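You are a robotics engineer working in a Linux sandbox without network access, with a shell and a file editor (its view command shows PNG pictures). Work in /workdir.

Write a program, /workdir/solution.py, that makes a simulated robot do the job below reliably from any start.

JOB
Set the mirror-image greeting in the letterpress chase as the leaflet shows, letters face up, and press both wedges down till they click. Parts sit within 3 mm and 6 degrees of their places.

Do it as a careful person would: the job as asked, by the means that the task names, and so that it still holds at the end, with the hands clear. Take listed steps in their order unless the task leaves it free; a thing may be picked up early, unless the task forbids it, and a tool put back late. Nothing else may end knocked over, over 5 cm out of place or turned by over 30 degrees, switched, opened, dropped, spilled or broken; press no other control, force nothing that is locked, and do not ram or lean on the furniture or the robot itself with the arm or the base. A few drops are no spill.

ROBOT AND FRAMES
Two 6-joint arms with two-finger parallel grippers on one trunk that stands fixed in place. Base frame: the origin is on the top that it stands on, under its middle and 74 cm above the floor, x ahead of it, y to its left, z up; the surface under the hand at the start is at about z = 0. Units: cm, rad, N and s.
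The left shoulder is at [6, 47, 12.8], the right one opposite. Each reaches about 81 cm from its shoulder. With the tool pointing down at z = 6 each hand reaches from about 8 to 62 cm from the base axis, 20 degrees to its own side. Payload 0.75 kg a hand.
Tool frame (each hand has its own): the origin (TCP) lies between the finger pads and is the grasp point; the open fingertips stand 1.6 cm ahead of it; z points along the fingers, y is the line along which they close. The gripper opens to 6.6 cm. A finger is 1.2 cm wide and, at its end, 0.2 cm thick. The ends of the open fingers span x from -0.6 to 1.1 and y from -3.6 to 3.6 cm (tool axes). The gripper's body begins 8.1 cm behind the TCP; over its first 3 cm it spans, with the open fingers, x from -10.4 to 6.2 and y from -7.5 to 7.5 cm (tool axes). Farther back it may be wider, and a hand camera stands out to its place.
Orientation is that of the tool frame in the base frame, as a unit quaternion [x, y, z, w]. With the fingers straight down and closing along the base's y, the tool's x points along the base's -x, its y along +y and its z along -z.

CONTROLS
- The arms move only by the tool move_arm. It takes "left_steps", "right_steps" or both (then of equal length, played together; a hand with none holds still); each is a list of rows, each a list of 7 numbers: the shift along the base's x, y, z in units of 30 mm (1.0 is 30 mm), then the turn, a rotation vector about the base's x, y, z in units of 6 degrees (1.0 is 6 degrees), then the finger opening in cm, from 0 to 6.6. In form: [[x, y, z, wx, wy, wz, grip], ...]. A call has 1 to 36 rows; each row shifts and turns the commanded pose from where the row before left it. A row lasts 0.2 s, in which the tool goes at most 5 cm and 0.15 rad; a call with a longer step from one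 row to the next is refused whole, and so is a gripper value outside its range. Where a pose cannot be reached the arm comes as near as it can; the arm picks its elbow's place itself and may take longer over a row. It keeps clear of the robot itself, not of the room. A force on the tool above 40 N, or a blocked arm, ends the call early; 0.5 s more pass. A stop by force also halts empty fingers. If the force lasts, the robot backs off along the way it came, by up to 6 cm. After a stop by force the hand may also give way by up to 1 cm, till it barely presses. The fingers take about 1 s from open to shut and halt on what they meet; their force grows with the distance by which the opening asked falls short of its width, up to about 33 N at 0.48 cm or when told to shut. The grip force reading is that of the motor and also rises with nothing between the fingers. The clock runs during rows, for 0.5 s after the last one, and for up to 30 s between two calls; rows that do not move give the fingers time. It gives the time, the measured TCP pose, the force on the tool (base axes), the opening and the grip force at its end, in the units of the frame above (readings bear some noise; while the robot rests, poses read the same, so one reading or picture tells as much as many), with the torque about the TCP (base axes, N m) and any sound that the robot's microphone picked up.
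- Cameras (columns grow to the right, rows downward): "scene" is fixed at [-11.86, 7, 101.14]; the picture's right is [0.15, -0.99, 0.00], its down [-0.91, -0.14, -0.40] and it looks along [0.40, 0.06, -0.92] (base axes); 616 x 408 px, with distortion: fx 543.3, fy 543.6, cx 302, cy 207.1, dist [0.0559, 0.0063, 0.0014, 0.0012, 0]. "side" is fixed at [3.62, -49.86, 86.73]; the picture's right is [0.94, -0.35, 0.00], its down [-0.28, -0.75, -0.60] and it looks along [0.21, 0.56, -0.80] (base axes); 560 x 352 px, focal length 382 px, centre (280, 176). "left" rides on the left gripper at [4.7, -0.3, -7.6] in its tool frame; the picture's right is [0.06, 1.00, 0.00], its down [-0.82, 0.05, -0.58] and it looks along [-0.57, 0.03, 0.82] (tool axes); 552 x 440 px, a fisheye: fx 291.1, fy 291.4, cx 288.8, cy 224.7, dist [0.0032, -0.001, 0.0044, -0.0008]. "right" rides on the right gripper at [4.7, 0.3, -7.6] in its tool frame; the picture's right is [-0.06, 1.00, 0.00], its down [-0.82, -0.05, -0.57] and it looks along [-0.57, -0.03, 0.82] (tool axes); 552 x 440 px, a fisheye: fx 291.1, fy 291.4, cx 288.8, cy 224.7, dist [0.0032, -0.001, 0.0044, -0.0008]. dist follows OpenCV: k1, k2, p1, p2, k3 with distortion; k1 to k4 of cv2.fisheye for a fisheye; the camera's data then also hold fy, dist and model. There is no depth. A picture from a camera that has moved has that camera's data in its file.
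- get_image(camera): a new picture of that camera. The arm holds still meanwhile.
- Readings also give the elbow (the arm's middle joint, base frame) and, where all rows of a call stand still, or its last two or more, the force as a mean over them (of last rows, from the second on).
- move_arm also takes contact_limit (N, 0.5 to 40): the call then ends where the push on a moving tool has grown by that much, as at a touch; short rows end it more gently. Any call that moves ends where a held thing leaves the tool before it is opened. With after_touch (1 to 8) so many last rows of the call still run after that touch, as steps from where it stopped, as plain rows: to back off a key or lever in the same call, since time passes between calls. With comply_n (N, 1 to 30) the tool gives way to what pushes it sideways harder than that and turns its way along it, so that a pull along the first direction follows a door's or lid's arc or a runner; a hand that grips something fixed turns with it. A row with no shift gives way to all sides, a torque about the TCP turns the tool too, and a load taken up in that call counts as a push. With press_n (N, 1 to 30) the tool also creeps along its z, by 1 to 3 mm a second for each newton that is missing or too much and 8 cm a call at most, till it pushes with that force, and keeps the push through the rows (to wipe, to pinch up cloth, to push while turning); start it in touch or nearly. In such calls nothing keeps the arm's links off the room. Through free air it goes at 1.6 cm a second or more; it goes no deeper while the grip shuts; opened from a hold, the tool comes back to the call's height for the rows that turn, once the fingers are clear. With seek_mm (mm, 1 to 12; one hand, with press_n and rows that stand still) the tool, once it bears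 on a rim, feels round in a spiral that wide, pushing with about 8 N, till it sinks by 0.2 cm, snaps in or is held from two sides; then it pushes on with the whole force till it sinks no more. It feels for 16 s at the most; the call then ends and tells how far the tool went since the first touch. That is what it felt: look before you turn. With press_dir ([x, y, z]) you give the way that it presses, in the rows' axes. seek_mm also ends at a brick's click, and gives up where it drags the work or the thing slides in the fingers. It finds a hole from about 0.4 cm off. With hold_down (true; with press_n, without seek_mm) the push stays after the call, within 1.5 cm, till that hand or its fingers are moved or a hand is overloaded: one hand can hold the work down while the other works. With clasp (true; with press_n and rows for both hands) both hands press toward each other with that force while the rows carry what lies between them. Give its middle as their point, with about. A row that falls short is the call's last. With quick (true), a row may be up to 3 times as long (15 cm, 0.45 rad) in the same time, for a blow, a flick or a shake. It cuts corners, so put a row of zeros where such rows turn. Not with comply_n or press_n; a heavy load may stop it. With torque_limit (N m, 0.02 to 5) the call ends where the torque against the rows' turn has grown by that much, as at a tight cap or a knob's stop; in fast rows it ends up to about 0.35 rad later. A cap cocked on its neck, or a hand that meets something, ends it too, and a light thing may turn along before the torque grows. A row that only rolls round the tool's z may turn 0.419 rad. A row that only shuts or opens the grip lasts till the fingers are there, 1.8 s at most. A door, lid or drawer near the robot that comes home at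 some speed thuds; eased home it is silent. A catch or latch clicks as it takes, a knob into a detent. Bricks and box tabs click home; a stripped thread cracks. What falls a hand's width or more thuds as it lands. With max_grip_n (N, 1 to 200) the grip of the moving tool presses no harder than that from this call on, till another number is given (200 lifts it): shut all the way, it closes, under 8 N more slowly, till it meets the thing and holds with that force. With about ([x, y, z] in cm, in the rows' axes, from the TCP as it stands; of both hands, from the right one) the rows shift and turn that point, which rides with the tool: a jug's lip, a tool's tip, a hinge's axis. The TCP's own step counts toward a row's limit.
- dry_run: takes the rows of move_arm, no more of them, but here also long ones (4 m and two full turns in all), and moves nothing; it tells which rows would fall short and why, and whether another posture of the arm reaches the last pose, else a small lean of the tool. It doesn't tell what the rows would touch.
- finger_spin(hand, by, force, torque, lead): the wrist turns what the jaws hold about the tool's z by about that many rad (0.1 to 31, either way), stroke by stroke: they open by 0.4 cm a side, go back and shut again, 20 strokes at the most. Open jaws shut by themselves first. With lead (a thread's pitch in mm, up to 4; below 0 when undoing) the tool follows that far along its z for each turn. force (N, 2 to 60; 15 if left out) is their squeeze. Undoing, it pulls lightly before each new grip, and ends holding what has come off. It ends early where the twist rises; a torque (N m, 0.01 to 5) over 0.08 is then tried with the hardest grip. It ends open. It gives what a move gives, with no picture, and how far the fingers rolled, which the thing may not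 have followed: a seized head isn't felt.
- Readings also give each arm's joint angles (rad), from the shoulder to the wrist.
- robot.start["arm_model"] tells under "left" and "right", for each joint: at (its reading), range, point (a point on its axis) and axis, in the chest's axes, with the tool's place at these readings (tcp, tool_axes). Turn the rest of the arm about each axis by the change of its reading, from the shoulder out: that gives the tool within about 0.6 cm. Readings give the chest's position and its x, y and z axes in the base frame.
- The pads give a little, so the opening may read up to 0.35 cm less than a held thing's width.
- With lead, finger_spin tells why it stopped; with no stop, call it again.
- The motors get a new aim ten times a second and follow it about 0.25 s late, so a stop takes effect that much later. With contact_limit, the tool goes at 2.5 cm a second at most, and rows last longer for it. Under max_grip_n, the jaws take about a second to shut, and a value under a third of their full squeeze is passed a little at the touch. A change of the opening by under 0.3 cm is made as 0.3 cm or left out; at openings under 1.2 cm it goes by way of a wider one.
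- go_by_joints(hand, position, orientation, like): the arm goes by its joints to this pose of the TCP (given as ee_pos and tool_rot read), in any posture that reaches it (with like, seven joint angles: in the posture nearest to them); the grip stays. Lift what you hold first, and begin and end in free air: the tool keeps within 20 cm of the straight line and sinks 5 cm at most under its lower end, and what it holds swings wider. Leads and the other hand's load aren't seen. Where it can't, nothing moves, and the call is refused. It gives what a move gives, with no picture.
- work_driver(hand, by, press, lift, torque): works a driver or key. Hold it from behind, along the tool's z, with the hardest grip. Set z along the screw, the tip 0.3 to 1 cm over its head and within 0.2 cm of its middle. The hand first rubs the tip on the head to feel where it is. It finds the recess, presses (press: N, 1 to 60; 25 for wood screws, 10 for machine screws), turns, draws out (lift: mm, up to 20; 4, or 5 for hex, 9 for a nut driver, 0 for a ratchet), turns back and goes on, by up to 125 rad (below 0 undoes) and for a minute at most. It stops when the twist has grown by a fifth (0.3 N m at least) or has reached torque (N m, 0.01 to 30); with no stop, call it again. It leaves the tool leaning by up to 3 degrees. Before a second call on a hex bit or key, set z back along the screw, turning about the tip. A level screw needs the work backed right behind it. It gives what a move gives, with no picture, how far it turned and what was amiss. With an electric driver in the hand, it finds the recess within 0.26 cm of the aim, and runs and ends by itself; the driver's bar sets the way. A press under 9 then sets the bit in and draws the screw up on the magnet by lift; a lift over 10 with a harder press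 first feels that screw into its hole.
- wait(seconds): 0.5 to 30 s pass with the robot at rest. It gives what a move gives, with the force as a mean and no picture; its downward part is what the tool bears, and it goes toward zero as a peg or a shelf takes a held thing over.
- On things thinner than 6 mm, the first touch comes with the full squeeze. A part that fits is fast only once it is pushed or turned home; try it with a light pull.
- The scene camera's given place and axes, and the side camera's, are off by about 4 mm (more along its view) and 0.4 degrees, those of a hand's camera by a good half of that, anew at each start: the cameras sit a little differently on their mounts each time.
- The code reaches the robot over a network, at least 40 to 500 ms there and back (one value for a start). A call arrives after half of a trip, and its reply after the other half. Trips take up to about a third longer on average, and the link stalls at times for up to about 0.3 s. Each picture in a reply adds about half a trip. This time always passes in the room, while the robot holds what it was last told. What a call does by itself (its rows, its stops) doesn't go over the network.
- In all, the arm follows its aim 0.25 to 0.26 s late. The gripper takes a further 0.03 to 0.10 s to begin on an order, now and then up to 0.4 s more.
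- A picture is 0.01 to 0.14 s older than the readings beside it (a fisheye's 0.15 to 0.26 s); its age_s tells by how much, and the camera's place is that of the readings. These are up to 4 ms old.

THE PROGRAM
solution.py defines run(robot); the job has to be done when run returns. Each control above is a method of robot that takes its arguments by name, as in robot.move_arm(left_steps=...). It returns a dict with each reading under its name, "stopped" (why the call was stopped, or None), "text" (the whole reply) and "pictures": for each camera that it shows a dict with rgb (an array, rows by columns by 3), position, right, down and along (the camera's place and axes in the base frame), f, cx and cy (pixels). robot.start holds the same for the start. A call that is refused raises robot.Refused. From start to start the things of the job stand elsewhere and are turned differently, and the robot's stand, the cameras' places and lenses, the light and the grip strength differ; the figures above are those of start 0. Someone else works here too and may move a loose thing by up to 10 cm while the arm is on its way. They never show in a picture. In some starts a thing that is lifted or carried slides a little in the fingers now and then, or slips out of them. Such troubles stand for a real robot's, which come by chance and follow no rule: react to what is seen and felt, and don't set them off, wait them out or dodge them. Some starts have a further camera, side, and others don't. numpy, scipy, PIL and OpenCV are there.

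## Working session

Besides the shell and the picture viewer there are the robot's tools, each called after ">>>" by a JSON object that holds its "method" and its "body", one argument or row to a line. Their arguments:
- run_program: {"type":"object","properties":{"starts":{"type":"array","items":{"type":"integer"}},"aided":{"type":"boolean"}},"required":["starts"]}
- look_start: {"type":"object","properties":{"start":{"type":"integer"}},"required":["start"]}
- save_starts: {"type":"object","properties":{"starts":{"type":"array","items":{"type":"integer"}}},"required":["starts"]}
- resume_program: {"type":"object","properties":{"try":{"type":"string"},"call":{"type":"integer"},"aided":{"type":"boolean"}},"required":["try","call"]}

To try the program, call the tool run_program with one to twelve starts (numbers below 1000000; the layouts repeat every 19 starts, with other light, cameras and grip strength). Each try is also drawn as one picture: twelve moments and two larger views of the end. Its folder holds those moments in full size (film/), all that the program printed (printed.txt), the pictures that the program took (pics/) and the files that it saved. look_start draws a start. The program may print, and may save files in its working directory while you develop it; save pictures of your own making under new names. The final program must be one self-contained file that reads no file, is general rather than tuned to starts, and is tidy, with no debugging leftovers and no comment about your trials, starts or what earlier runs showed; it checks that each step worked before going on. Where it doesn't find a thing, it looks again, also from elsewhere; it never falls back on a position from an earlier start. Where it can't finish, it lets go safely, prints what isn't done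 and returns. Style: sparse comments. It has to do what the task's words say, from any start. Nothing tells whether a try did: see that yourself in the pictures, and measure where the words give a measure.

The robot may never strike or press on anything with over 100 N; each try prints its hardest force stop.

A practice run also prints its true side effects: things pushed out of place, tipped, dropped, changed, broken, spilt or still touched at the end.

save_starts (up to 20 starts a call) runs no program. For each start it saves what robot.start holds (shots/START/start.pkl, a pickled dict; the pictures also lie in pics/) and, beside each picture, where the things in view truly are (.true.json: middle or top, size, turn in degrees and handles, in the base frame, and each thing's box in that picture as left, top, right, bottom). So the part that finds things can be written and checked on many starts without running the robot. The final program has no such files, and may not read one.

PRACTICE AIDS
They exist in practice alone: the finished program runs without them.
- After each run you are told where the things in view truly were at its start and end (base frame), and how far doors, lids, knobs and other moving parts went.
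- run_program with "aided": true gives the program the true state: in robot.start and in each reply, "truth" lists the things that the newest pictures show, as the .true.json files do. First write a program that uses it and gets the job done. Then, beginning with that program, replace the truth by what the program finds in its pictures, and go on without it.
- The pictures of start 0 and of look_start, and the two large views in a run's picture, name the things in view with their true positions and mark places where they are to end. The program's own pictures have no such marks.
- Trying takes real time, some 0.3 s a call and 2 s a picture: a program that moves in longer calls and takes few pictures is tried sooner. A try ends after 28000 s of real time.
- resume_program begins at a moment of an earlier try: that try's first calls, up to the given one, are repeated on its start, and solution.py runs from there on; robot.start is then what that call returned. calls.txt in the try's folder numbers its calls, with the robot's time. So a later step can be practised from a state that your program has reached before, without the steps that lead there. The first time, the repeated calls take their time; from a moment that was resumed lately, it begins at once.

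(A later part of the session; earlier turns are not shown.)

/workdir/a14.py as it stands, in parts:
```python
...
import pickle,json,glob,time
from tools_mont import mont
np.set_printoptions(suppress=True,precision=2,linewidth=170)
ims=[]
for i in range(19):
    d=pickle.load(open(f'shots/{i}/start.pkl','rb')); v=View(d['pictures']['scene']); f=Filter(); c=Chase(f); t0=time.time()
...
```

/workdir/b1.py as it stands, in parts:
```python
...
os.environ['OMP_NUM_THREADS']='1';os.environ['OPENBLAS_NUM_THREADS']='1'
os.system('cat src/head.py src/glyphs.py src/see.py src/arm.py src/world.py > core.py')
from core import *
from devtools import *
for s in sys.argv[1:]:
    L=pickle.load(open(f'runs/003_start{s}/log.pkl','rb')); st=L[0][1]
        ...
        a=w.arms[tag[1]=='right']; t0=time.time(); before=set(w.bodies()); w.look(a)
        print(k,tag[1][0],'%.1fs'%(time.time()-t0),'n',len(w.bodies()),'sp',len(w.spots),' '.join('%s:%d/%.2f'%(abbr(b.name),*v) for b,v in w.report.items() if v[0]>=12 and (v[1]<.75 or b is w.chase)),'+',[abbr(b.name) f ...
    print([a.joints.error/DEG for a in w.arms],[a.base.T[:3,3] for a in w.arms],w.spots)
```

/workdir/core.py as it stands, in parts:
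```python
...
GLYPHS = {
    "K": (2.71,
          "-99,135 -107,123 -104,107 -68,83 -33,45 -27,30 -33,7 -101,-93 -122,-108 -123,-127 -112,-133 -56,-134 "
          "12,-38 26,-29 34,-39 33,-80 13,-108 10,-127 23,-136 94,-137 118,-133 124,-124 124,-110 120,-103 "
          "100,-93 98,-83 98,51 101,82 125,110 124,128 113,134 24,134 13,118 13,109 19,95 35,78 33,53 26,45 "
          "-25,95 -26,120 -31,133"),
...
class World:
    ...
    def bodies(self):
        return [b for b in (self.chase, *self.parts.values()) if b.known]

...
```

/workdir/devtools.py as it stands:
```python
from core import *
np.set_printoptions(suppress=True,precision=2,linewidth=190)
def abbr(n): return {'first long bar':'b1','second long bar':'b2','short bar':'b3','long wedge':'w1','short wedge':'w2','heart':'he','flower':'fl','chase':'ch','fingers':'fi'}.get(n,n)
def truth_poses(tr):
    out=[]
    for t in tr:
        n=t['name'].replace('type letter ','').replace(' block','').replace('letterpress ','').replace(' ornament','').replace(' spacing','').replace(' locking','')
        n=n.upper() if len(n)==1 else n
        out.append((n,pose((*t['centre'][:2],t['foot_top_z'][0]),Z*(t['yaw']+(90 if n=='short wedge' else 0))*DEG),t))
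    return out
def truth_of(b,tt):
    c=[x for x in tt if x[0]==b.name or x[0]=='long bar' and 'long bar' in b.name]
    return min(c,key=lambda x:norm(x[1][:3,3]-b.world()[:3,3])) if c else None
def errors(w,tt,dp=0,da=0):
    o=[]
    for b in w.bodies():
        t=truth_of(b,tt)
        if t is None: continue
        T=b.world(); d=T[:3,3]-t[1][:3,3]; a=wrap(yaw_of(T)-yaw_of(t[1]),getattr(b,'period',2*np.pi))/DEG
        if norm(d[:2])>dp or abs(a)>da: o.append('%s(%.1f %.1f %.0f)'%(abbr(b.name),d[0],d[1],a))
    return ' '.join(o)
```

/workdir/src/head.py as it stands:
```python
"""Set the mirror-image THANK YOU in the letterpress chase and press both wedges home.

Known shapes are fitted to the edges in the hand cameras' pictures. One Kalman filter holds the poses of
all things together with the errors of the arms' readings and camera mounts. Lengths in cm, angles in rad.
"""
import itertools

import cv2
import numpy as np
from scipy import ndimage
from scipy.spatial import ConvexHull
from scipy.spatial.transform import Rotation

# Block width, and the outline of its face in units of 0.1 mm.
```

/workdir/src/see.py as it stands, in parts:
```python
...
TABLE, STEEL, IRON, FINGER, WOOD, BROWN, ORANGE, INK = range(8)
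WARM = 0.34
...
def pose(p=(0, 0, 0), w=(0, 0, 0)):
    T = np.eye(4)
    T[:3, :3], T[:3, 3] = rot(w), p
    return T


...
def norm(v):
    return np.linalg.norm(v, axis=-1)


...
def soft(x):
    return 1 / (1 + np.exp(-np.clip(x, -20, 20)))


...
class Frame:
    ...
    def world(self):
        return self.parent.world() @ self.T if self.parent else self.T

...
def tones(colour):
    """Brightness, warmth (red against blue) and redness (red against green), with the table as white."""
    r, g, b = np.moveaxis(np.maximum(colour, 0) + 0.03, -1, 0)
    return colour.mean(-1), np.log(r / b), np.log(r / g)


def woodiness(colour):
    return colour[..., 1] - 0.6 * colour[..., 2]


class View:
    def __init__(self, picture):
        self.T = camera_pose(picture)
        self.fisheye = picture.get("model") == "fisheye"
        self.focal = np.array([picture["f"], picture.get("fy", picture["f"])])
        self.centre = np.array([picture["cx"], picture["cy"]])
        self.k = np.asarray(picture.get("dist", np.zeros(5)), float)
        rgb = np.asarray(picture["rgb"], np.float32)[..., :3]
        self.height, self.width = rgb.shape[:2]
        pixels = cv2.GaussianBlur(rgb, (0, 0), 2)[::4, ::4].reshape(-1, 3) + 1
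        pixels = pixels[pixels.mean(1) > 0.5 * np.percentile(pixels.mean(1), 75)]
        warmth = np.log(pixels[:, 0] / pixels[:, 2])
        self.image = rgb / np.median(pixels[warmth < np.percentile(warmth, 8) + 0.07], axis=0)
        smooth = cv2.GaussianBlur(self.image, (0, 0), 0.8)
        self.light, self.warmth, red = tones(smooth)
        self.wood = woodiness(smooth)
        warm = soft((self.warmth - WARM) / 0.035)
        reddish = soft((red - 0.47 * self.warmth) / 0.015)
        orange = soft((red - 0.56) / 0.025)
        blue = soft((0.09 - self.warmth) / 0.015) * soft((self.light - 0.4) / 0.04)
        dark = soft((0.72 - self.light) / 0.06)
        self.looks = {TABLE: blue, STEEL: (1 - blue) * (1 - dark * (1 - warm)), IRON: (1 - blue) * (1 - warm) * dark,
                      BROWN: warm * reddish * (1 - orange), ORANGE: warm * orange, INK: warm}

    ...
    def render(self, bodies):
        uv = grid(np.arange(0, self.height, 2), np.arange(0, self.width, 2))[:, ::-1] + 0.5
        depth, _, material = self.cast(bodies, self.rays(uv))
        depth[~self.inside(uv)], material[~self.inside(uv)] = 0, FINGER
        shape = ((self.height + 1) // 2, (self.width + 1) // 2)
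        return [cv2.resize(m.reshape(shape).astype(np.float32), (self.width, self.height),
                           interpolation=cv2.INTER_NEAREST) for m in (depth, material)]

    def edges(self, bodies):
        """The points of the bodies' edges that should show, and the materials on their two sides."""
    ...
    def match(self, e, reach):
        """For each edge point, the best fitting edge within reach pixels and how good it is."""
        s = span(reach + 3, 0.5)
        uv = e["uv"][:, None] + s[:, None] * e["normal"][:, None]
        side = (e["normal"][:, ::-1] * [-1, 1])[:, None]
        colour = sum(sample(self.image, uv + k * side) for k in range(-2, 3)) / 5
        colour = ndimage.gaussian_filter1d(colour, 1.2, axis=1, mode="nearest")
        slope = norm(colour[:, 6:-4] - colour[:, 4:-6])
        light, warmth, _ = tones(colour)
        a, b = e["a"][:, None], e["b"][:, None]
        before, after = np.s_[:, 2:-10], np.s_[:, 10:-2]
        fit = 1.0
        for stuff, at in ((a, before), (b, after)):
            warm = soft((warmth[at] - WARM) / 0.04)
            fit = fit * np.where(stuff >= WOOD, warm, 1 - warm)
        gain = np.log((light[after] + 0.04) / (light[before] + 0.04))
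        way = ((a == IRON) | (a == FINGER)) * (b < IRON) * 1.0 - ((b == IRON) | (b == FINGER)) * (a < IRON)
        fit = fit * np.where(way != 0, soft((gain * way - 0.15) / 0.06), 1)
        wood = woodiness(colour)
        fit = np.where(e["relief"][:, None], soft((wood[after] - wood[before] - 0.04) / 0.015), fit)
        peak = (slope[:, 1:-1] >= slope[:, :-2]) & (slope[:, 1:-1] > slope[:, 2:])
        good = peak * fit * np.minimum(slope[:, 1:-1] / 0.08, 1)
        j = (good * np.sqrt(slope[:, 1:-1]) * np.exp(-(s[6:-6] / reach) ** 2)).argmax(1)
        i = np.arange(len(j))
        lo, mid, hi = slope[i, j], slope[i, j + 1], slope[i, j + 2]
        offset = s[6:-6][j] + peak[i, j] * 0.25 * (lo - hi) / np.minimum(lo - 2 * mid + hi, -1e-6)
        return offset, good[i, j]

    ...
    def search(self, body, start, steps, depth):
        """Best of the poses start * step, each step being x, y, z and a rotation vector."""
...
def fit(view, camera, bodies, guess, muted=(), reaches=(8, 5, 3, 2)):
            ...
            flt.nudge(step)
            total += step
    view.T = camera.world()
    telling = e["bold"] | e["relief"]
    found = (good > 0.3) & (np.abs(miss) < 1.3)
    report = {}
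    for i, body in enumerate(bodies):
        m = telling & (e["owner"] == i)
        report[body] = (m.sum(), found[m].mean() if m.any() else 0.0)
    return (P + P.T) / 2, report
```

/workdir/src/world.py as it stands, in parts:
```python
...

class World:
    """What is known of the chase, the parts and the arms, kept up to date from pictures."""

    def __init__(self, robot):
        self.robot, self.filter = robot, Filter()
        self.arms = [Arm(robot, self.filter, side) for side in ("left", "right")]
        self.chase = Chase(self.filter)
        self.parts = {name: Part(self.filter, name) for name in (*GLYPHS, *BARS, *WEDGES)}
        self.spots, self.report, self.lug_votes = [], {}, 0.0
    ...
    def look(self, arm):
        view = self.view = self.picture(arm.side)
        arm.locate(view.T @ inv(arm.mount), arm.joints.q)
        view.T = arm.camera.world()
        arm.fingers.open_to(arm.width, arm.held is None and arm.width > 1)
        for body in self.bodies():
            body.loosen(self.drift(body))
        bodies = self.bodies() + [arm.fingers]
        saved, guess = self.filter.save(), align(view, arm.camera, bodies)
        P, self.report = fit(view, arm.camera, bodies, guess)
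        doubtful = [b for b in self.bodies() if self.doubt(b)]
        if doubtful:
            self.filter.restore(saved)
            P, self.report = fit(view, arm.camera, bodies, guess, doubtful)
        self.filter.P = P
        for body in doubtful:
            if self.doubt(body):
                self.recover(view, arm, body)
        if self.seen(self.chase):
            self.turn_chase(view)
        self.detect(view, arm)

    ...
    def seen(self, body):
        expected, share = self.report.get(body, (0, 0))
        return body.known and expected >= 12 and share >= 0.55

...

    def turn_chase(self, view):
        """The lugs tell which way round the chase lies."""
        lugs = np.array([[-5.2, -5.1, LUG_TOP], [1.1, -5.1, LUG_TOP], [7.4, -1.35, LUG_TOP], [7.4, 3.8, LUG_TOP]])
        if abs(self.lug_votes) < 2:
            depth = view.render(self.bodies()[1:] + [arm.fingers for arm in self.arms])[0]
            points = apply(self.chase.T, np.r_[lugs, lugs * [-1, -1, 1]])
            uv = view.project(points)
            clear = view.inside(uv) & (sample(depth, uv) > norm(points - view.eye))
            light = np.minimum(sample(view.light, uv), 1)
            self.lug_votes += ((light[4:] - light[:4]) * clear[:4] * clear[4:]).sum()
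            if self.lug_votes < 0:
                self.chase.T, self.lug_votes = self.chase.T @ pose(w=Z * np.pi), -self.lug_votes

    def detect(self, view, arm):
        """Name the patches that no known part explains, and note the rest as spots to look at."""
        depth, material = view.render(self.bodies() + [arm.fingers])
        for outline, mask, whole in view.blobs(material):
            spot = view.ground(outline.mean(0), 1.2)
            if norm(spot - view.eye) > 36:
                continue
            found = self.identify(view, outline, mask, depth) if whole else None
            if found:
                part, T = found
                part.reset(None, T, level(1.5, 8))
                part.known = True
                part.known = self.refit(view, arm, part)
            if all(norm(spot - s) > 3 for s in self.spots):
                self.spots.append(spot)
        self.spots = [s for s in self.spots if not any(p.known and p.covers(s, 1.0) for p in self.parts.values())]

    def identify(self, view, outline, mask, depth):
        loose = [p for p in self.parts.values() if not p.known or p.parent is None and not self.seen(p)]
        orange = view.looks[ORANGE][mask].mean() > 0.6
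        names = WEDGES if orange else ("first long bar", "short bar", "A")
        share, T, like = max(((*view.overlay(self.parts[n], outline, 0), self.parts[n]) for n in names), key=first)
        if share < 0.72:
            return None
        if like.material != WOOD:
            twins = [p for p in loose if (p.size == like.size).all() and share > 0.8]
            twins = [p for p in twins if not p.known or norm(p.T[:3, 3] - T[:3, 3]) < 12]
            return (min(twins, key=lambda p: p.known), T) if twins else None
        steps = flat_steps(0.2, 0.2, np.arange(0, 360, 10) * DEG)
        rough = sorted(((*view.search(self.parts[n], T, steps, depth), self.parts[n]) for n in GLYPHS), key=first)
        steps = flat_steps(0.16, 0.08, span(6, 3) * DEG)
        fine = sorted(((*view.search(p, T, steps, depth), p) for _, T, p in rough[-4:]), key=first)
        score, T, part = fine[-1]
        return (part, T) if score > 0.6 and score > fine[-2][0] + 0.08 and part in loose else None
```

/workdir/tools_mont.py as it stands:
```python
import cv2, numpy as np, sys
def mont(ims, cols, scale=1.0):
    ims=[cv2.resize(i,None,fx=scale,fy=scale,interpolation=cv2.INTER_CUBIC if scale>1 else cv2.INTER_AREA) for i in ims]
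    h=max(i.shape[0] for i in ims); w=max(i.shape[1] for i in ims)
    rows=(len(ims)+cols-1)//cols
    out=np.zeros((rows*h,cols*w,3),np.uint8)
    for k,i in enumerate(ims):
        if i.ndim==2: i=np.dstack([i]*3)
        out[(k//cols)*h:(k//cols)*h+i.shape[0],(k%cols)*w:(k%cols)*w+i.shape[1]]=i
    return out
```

```bash
cd /workdir; cat >> devtools.py <<'E'
def overlay(w,a,s=1.5,view=None):
    v=view or w.view; e=v.edges(w.bodies()+[a.fingers]); off,good=v.match(e,2)
    im=cv2.resize((v.image[...,::-1]*130).clip(0,255).astype(np.uint8),None,fx=s,fy=s,interpolation=cv2.INTER_CUBIC)
    for u,o,g,b in zip(e['uv'],off,good,e['bold']|e['relief']):
        if b: cv2.circle(im,tuple(np.round((u+.5)*s-.5).astype(int)),1,(0,255,0) if g>.3 and abs(o)<1.3 else (0,0,255) if g<=.3 else (255,0,255),-1)
    return im
E
python - <<'E'
s=open('/workdir/b1.py').read()
s=s[:s.index("        print(k,")]+'''        if k in SHOW: ims.append(overlay(w,a))
        ch=[abbr(b.name) for b in before-set(w.bodies())]
        if ch: print(k,'lost',ch)
        for b,v in w.report.items():
            if v[0]>=12: sh.setdefault('L' if b.name in GLYPHS else abbr(b.name)[0],[]).append(v[1])
        votes.append(w.lug_votes)
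    print(s,len(w.bodies()),errors(w,tt,.8,2.5),'votes',np.array(votes[:8]),{k:np.percentile(v,[3,20,50]) for k,v in sh.items()})
if ims: cv2.imwrite('tmp/a.png',mont(ims,2))
'''
s=s.replace("for s in sys.argv[1:]:","from tools_mont import mont\nSHOW=eval(sys.argv[2]) if len(sys.argv)>2 else ();ims=[]\nfor s in sys.argv[1].split(','):\n    sh={};votes=[]")
open('/workdir/b1.py','w').write(s)
E
python b1.py 0 "(5,63,119,138)"
```

```text
111 lost ['b3']
0 15 N(0.3 -0.5 179) votes [0.   0.   0.   0.11 0.11 0.34 0.34 0.39] {'c': array([0.22, 0.63, 0.75]), 'L': array([0.63, 0.76, 0.87]), 'f': array([0.83, 0.96, 1.  ]), 'w': array([0.68, 0.87, 0.96]), 'b': array([0.5 , 0.58, 0.65])}
```

View /workdir/tmp/a.png

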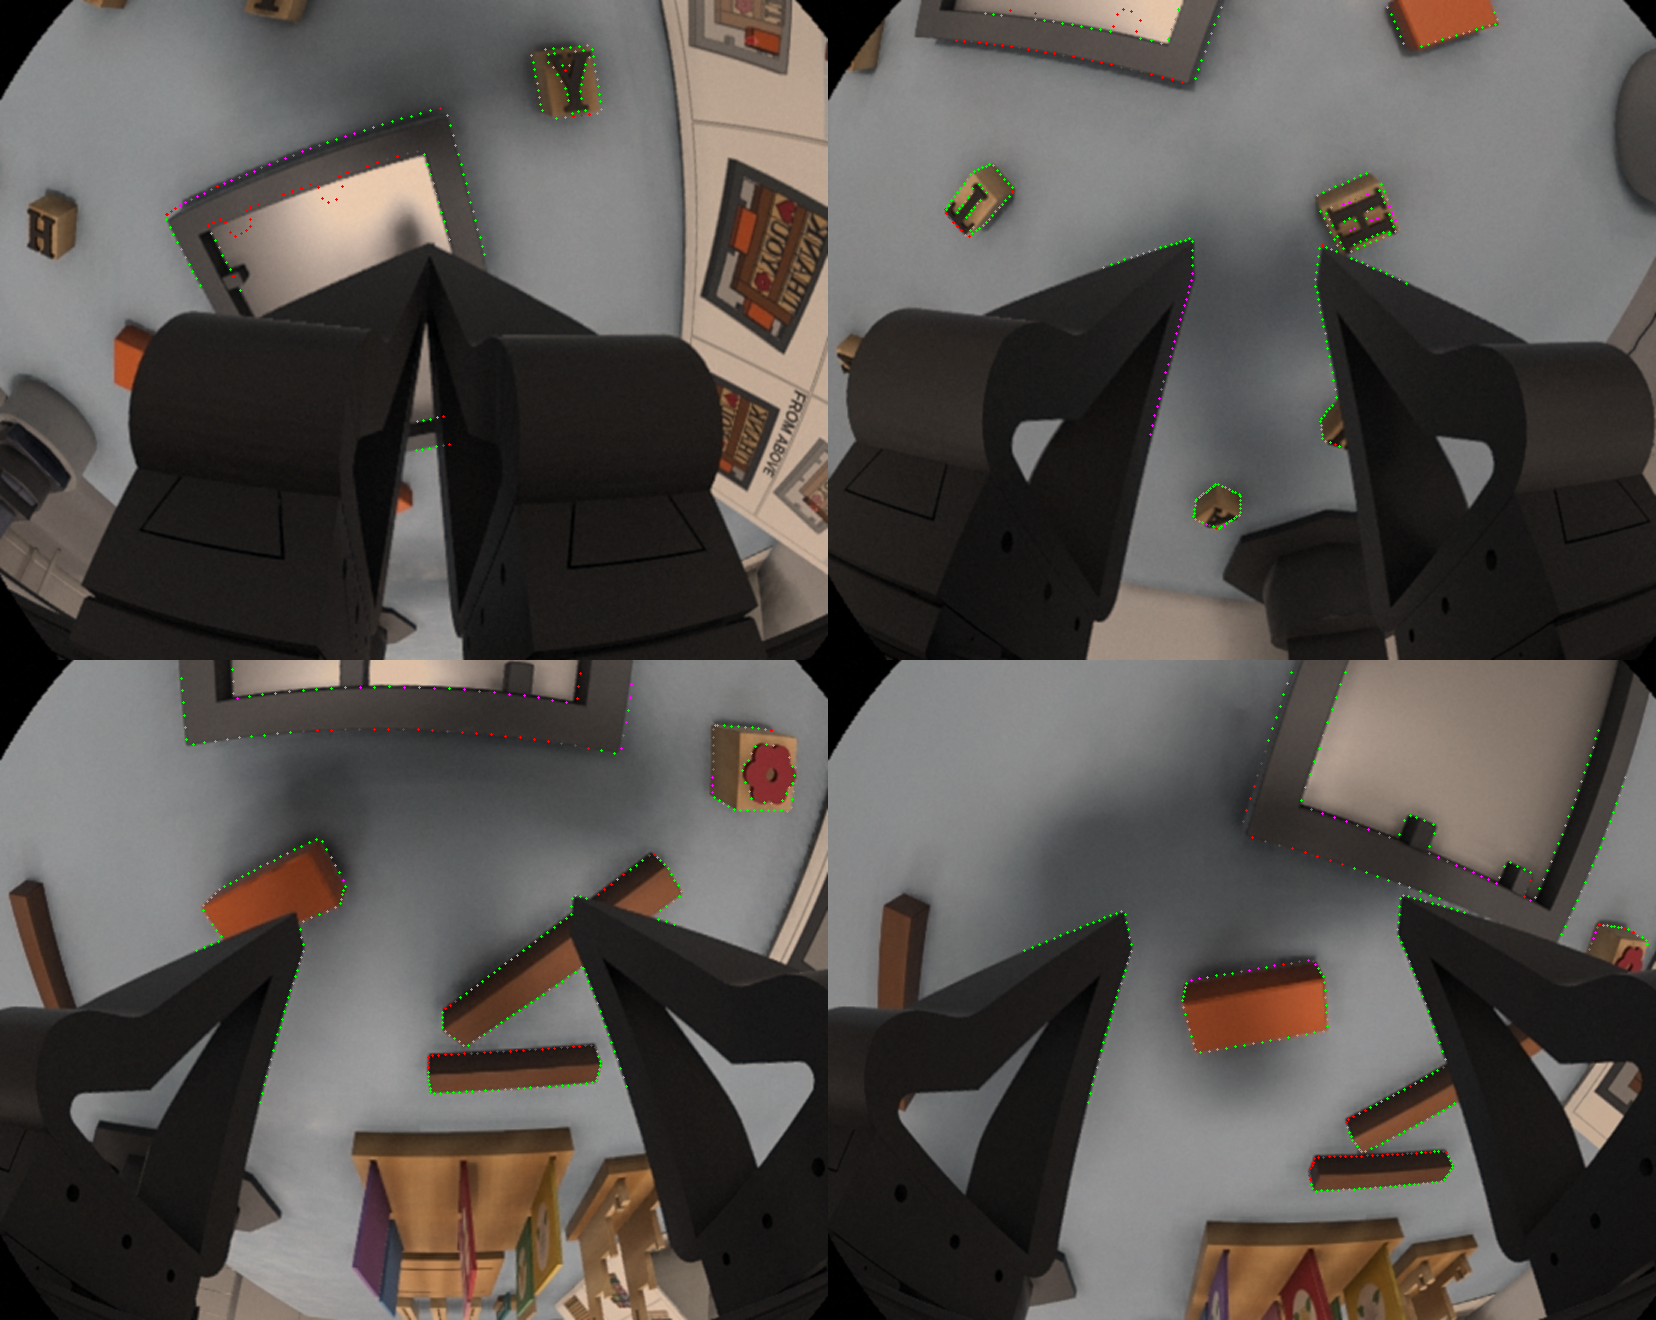

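```bash
cd /workdir; python - <<'E'
from devtools import *
import pickle
from tools_mont import mont
L=pickle.load(open('runs/003_start0/log.pkl','rb'))[1:]
ims=[]
for k,(x,y) in ((5,(110,70)),(63,(50,0)),(119,(270,230)),(138,(270,60))):
    r=L[k][1]; v=View(list(r['pictures'].values())[0])
    c=np.s_[y:y+90,x:x+130]
    ims+= [((v.image[c][...,::-1].clip(0,2)/2)**.6*255).astype(np.uint8), ((v.warmth[c]+.2)*250).clip(0,255).astype(np.uint8)]
    if k==63: print(v.light[30:62:2,130],v.warmth[30:62:2,130])
    if k==119: print(v.light[250:296:2,340],v.warmth[250:296:2,340])
cv2.imwrite('tmp/a.png',mont(ims,4,3))
E
```

```text
[0.57 0.47 0.45 0.58 0.81 0.85 0.89 0.93 0.94 0.96 0.97 0.99 0.99 0.99 0.99 0.99] [ 0.13  0.06 -0.03 -0.03 -0.01 -0.02 -0.01 -0.01 -0.01  0.    0.    0.01 -0.01 -0.   -0.01 -0.02]
[0.86 0.85 0.84 0.85 0.77 0.35 0.19 0.21 0.22 0.23 0.24 0.26 0.46 0.56 0.56 0.55 0.55 0.59 0.86 1.02 1.04 1.05 1.06] [-0.02 -0.02 -0.03 -0.03 -0.    0.04  0.27  0.34  0.34  0.38  0.42  0.56  0.68  0.75  0.78  0.8   0.79  0.59  0.18  0.01 -0.02 -0.02 -0.01]
```

View /workdir/tmp/a.png

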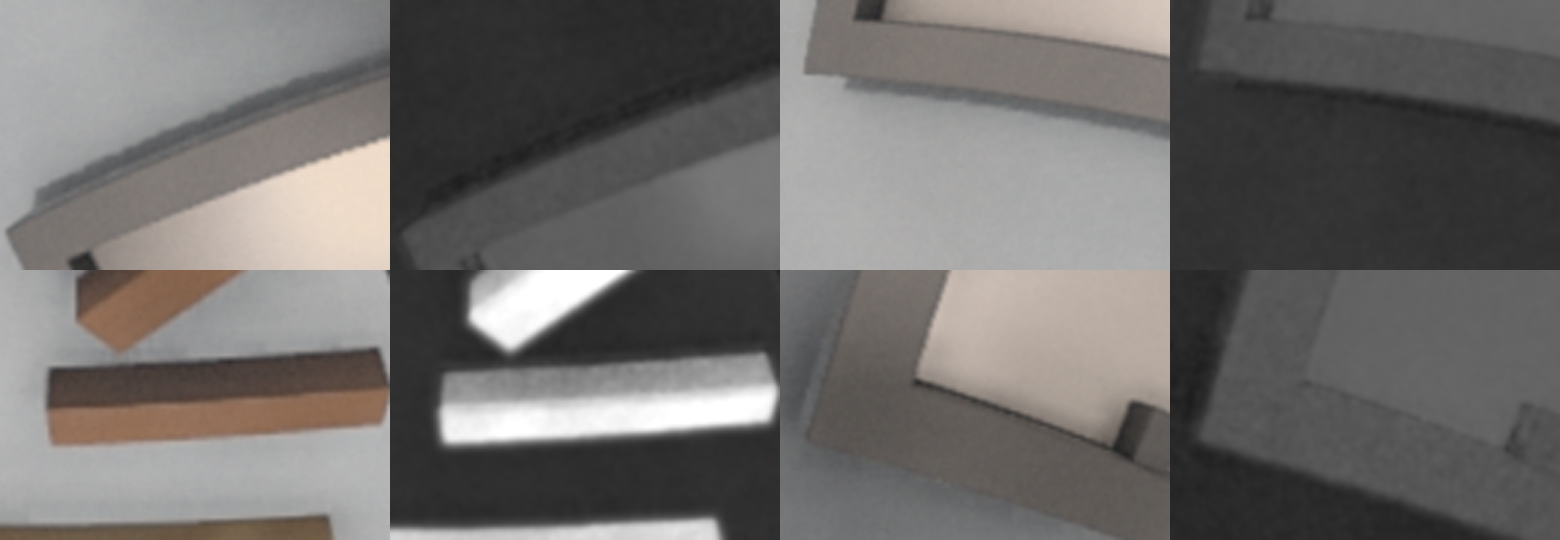

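```bash
cd /workdir; python - <<'E'
s=open('src/see.py').read()
a=s.index("        slope = norm(colour[:, 6:-4]"); b=s.index("        wood = woodiness(colour)")
s=s[:a]+'''        change = colour[:, 6:-4] - colour[:, 4:-6]
        slope = np.hypot(norm(change), 1.7 * (change[..., 0] - change[..., 2]))
        light, warmth, _ = tones(colour)
        a, b = e["a"][:, None], e["b"][:, None]
        before, after = np.s_[:, 2:-10], np.s_[:, 10:-2]
        fit = 1.0
        for stuff, at in ((a, before), (b, after)):
            fit = fit * soft(np.where(stuff >= WOOD, warmth[at] - WARM + 0.14, WARM + 0.08 - warmth[at]) / 0.04)
        warmer = np.select([(a < WOOD) != (b < WOOD), a + b == TABLE + IRON], [0.1, 0.05]) * np.sign(b - a) * (a != b)
        warmer = warmer * ((a != STEEL) | (b != STEEL))
        fit = fit * np.where(warmer != 0, soft(4 * ((warmth[after] - warmth[before]) / (warmer + 1e-9) - 1)), 1)
        darker = ((a < WOOD) & (b < WOOD) & (warmer == 0)) * np.sign(b - a)
        fit = fit * np.where(darker != 0, soft((np.log((light[before] + 0.04) / (light[after] + 0.04)) * darker - 0.15) / 0.06), 1)
'''+s[b:]
s=s.replace("        warmer = warmer * ((a != STEEL) | (b != STEEL))\n","")
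s=s.replace("[(a < WOOD) != (b < WOOD), a + b == TABLE + IRON], [0.1, 0.05]) * np.sign(b - a) * (a != b)","[(a < WOOD) != (b < WOOD), a + b == TABLE + IRON], [0.1, 0.05]) * np.sign(b - a)")
s=s.replace("warm = soft((self.warmth - WARM) / 0.035)","warm = soft((self.warmth - WARM + 0.07 * soft((0.33 - self.light) / 0.05)) / 0.035)")
s=s.replace('''        report[body] = (m.sum(), found[m].mean() if m.any() else 0.0)
''','''        report[body] = (m.sum(), found[m].mean() if m.any() else 0.0)
    view.e, view.miss, view.good = e, miss, good  #DEV
''')
open('src/see.py','w').write(s)
s=open('src/world.py').read()
a=s.index("    def turn_chase"); b=s.index("    def detect")
s=s[:a]+'''    def turn_chase(self, view, arm):
        """The lugs tell which way round the chase lies."""
        chase, others = self.chase, self.bodies()[1:] + [arm.fingers]
        poses, shown = [chase.T, chase.T @ pose(w=Z * np.pi)], []
        for chase.T in poses:
            shown.append(view.render([chase] + others)[1])
        lugs = [(a == IRON) & (b == STEEL) for a, b in (shown, shown[::-1])]
        bed = (shown[0] == STEEL) & (shown[1] == STEEL)
        if bed.any():
            dark = (view.light < 0.62 * np.median(view.light[bed])) - 0.5
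            self.lug_votes += dark[lugs[0]].sum() - dark[lugs[1]].sum()
        chase.T, self.lug_votes = poses[int(self.lug_votes < 0)], abs(self.lug_votes)

'''+s[b:]
s=s.replace('''        if self.seen(self.chase):
            self.turn_chase(view)
''','''        if self.seen(self.chase) and self.lug_votes < SURE_OF_LUGS:
            self.turn_chase(view, arm)
''').replace('''class World:''','''SURE_OF_LUGS = 600


class World:''')
s=s.replace('''        fine = sorted(((*view.search(p, T, steps, depth), p) for _, T, p in rough[-4:]), key=first)
        score, T, part = fine[-1]
        return (part, T) if score > 0.6 and score > fine[-2][0] + 0.08 and part in loose else None
''','''        fine = sorted(((*view.search(p, T, steps, depth), p) for _, T, p in rough[-4:]), key=first)
        score, T, part = fine[-1]
        T = max((score, T), view.search(part, T @ pose(w=Z * np.pi), steps, depth), key=first)[1]
        return (part, T) if score > 0.6 and score > fine[-2][0] + 0.08 and part in loose else None
''')
open('src/world.py','w').write(s)
s=open('b1.py').read()
s=s.replace("        votes.append(w.lug_votes)\n","""        votes.append(w.lug_votes)
        v=w.view
        for aa,bb,rel,m,g,cl in zip(v.e['a'],v.e['b'],v.e['relief'],v.miss,v.good,v.e['clean']):
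            if g>.3 and cl and aa!=bb: res.setdefault((min(aa,bb),max(aa,bb)),[]).append(m*np.sign(bb-aa))
""").replace("sh={};votes=[]","sh={};votes=[];res={}").replace("if ims:","    print(' '.join('%d%d:%d %.2f %.2f'%(*k,len(v),np.median(v),np.median(np.abs(v))) for k,v in sorted(res.items()) if len(v)>60))\nif ims:")
open('b1.py','w').write(s)
E
python b1.py 0,9 & python b1.py 12,17; wait
```

```text
0 15  votes [274. 274. 378. 893. 893. 893. 893. 893.] {'c': array([0.36, 0.74, 0.85]), 'L': array([0.72, 0.87, 0.95]), 'f': array([0.83, 0.96, 1.  ]), 'w': array([0.69, 0.91, 1.  ]), 'b': array([0.83, 0.89, 0.94])}
02:1978 -0.05 0.13 03:2404 0.02 0.10 04:3196 0.16 0.35 05:1590 0.09 0.18 06:1221 -0.03 0.20 12:2162 0.16 0.42 13:324 0.02 0.10 47:1193 -0.27 0.46
9 14  votes [  0.  69. 330. 441. 441. 519. 888. 888.] {'c': array([0.55, 0.71, 0.83]), 'f': array([0.67, 0.94, 1.  ]), 'L': array([0.8 , 0.88, 0.96]), 'w': array([0.71, 0.9 , 1.  ]), 'b': array([0.76, 0.95, 1.  ])}
02:2356 -0.05 0.10 03:2253 0.02 0.09 04:2566 0.12 0.30 05:2165 0.09 0.19 06:1362 -0.04 0.22 12:2516 -0.09 0.38 13:383 0.03 0.12 47:1126 -0.23 0.35
16 lost ['T']
35 lost ['A']
97 lost ['N']
119 lost ['b2']
12 15  votes [240. 487. 919. 919. 919. 919. 919. 919.] {'c': array([0.61, 0.75, 0.87]), 'L': array([0.6 , 0.83, 0.94]), 'f': array([0.86, 0.93, 1.  ]), 'b': array([0.53, 0.9 , 0.99]), 'w': array([0.92, 0.96, 1.  ])}
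02:2336 -0.02 0.10 03:2040 0.02 0.11 04:5142 0.14 0.36 05:1164 0.15 0.23 06:866 -0.08 0.23 12:2576 0.07 0.40 13:415 0.03 0.12 47:1880 -0.14 0.35
71 lost ['U']
17 14  votes [114. 544. 939. 939. 939. 939. 939. 939.] {'c': array([0.48, 0.78, 0.86]), 'f': array([0.8 , 0.94, 1.  ]), 'L': array([0.7 , 0.87, 0.96]), 'w': array([0.82, 0.96, 1.  ]), 'b': array([0.84, 0.97, 1.  ])}
02:1869 -0.04 0.11 03:2134 0.00 0.11 04:2370 0.09 0.32 05:2112 0.11 0.17 06:1588 -0.07 0.24 12:2053 0.18 0.39 13:484 0.05 0.14 47:1149 -0.18 0.37
```

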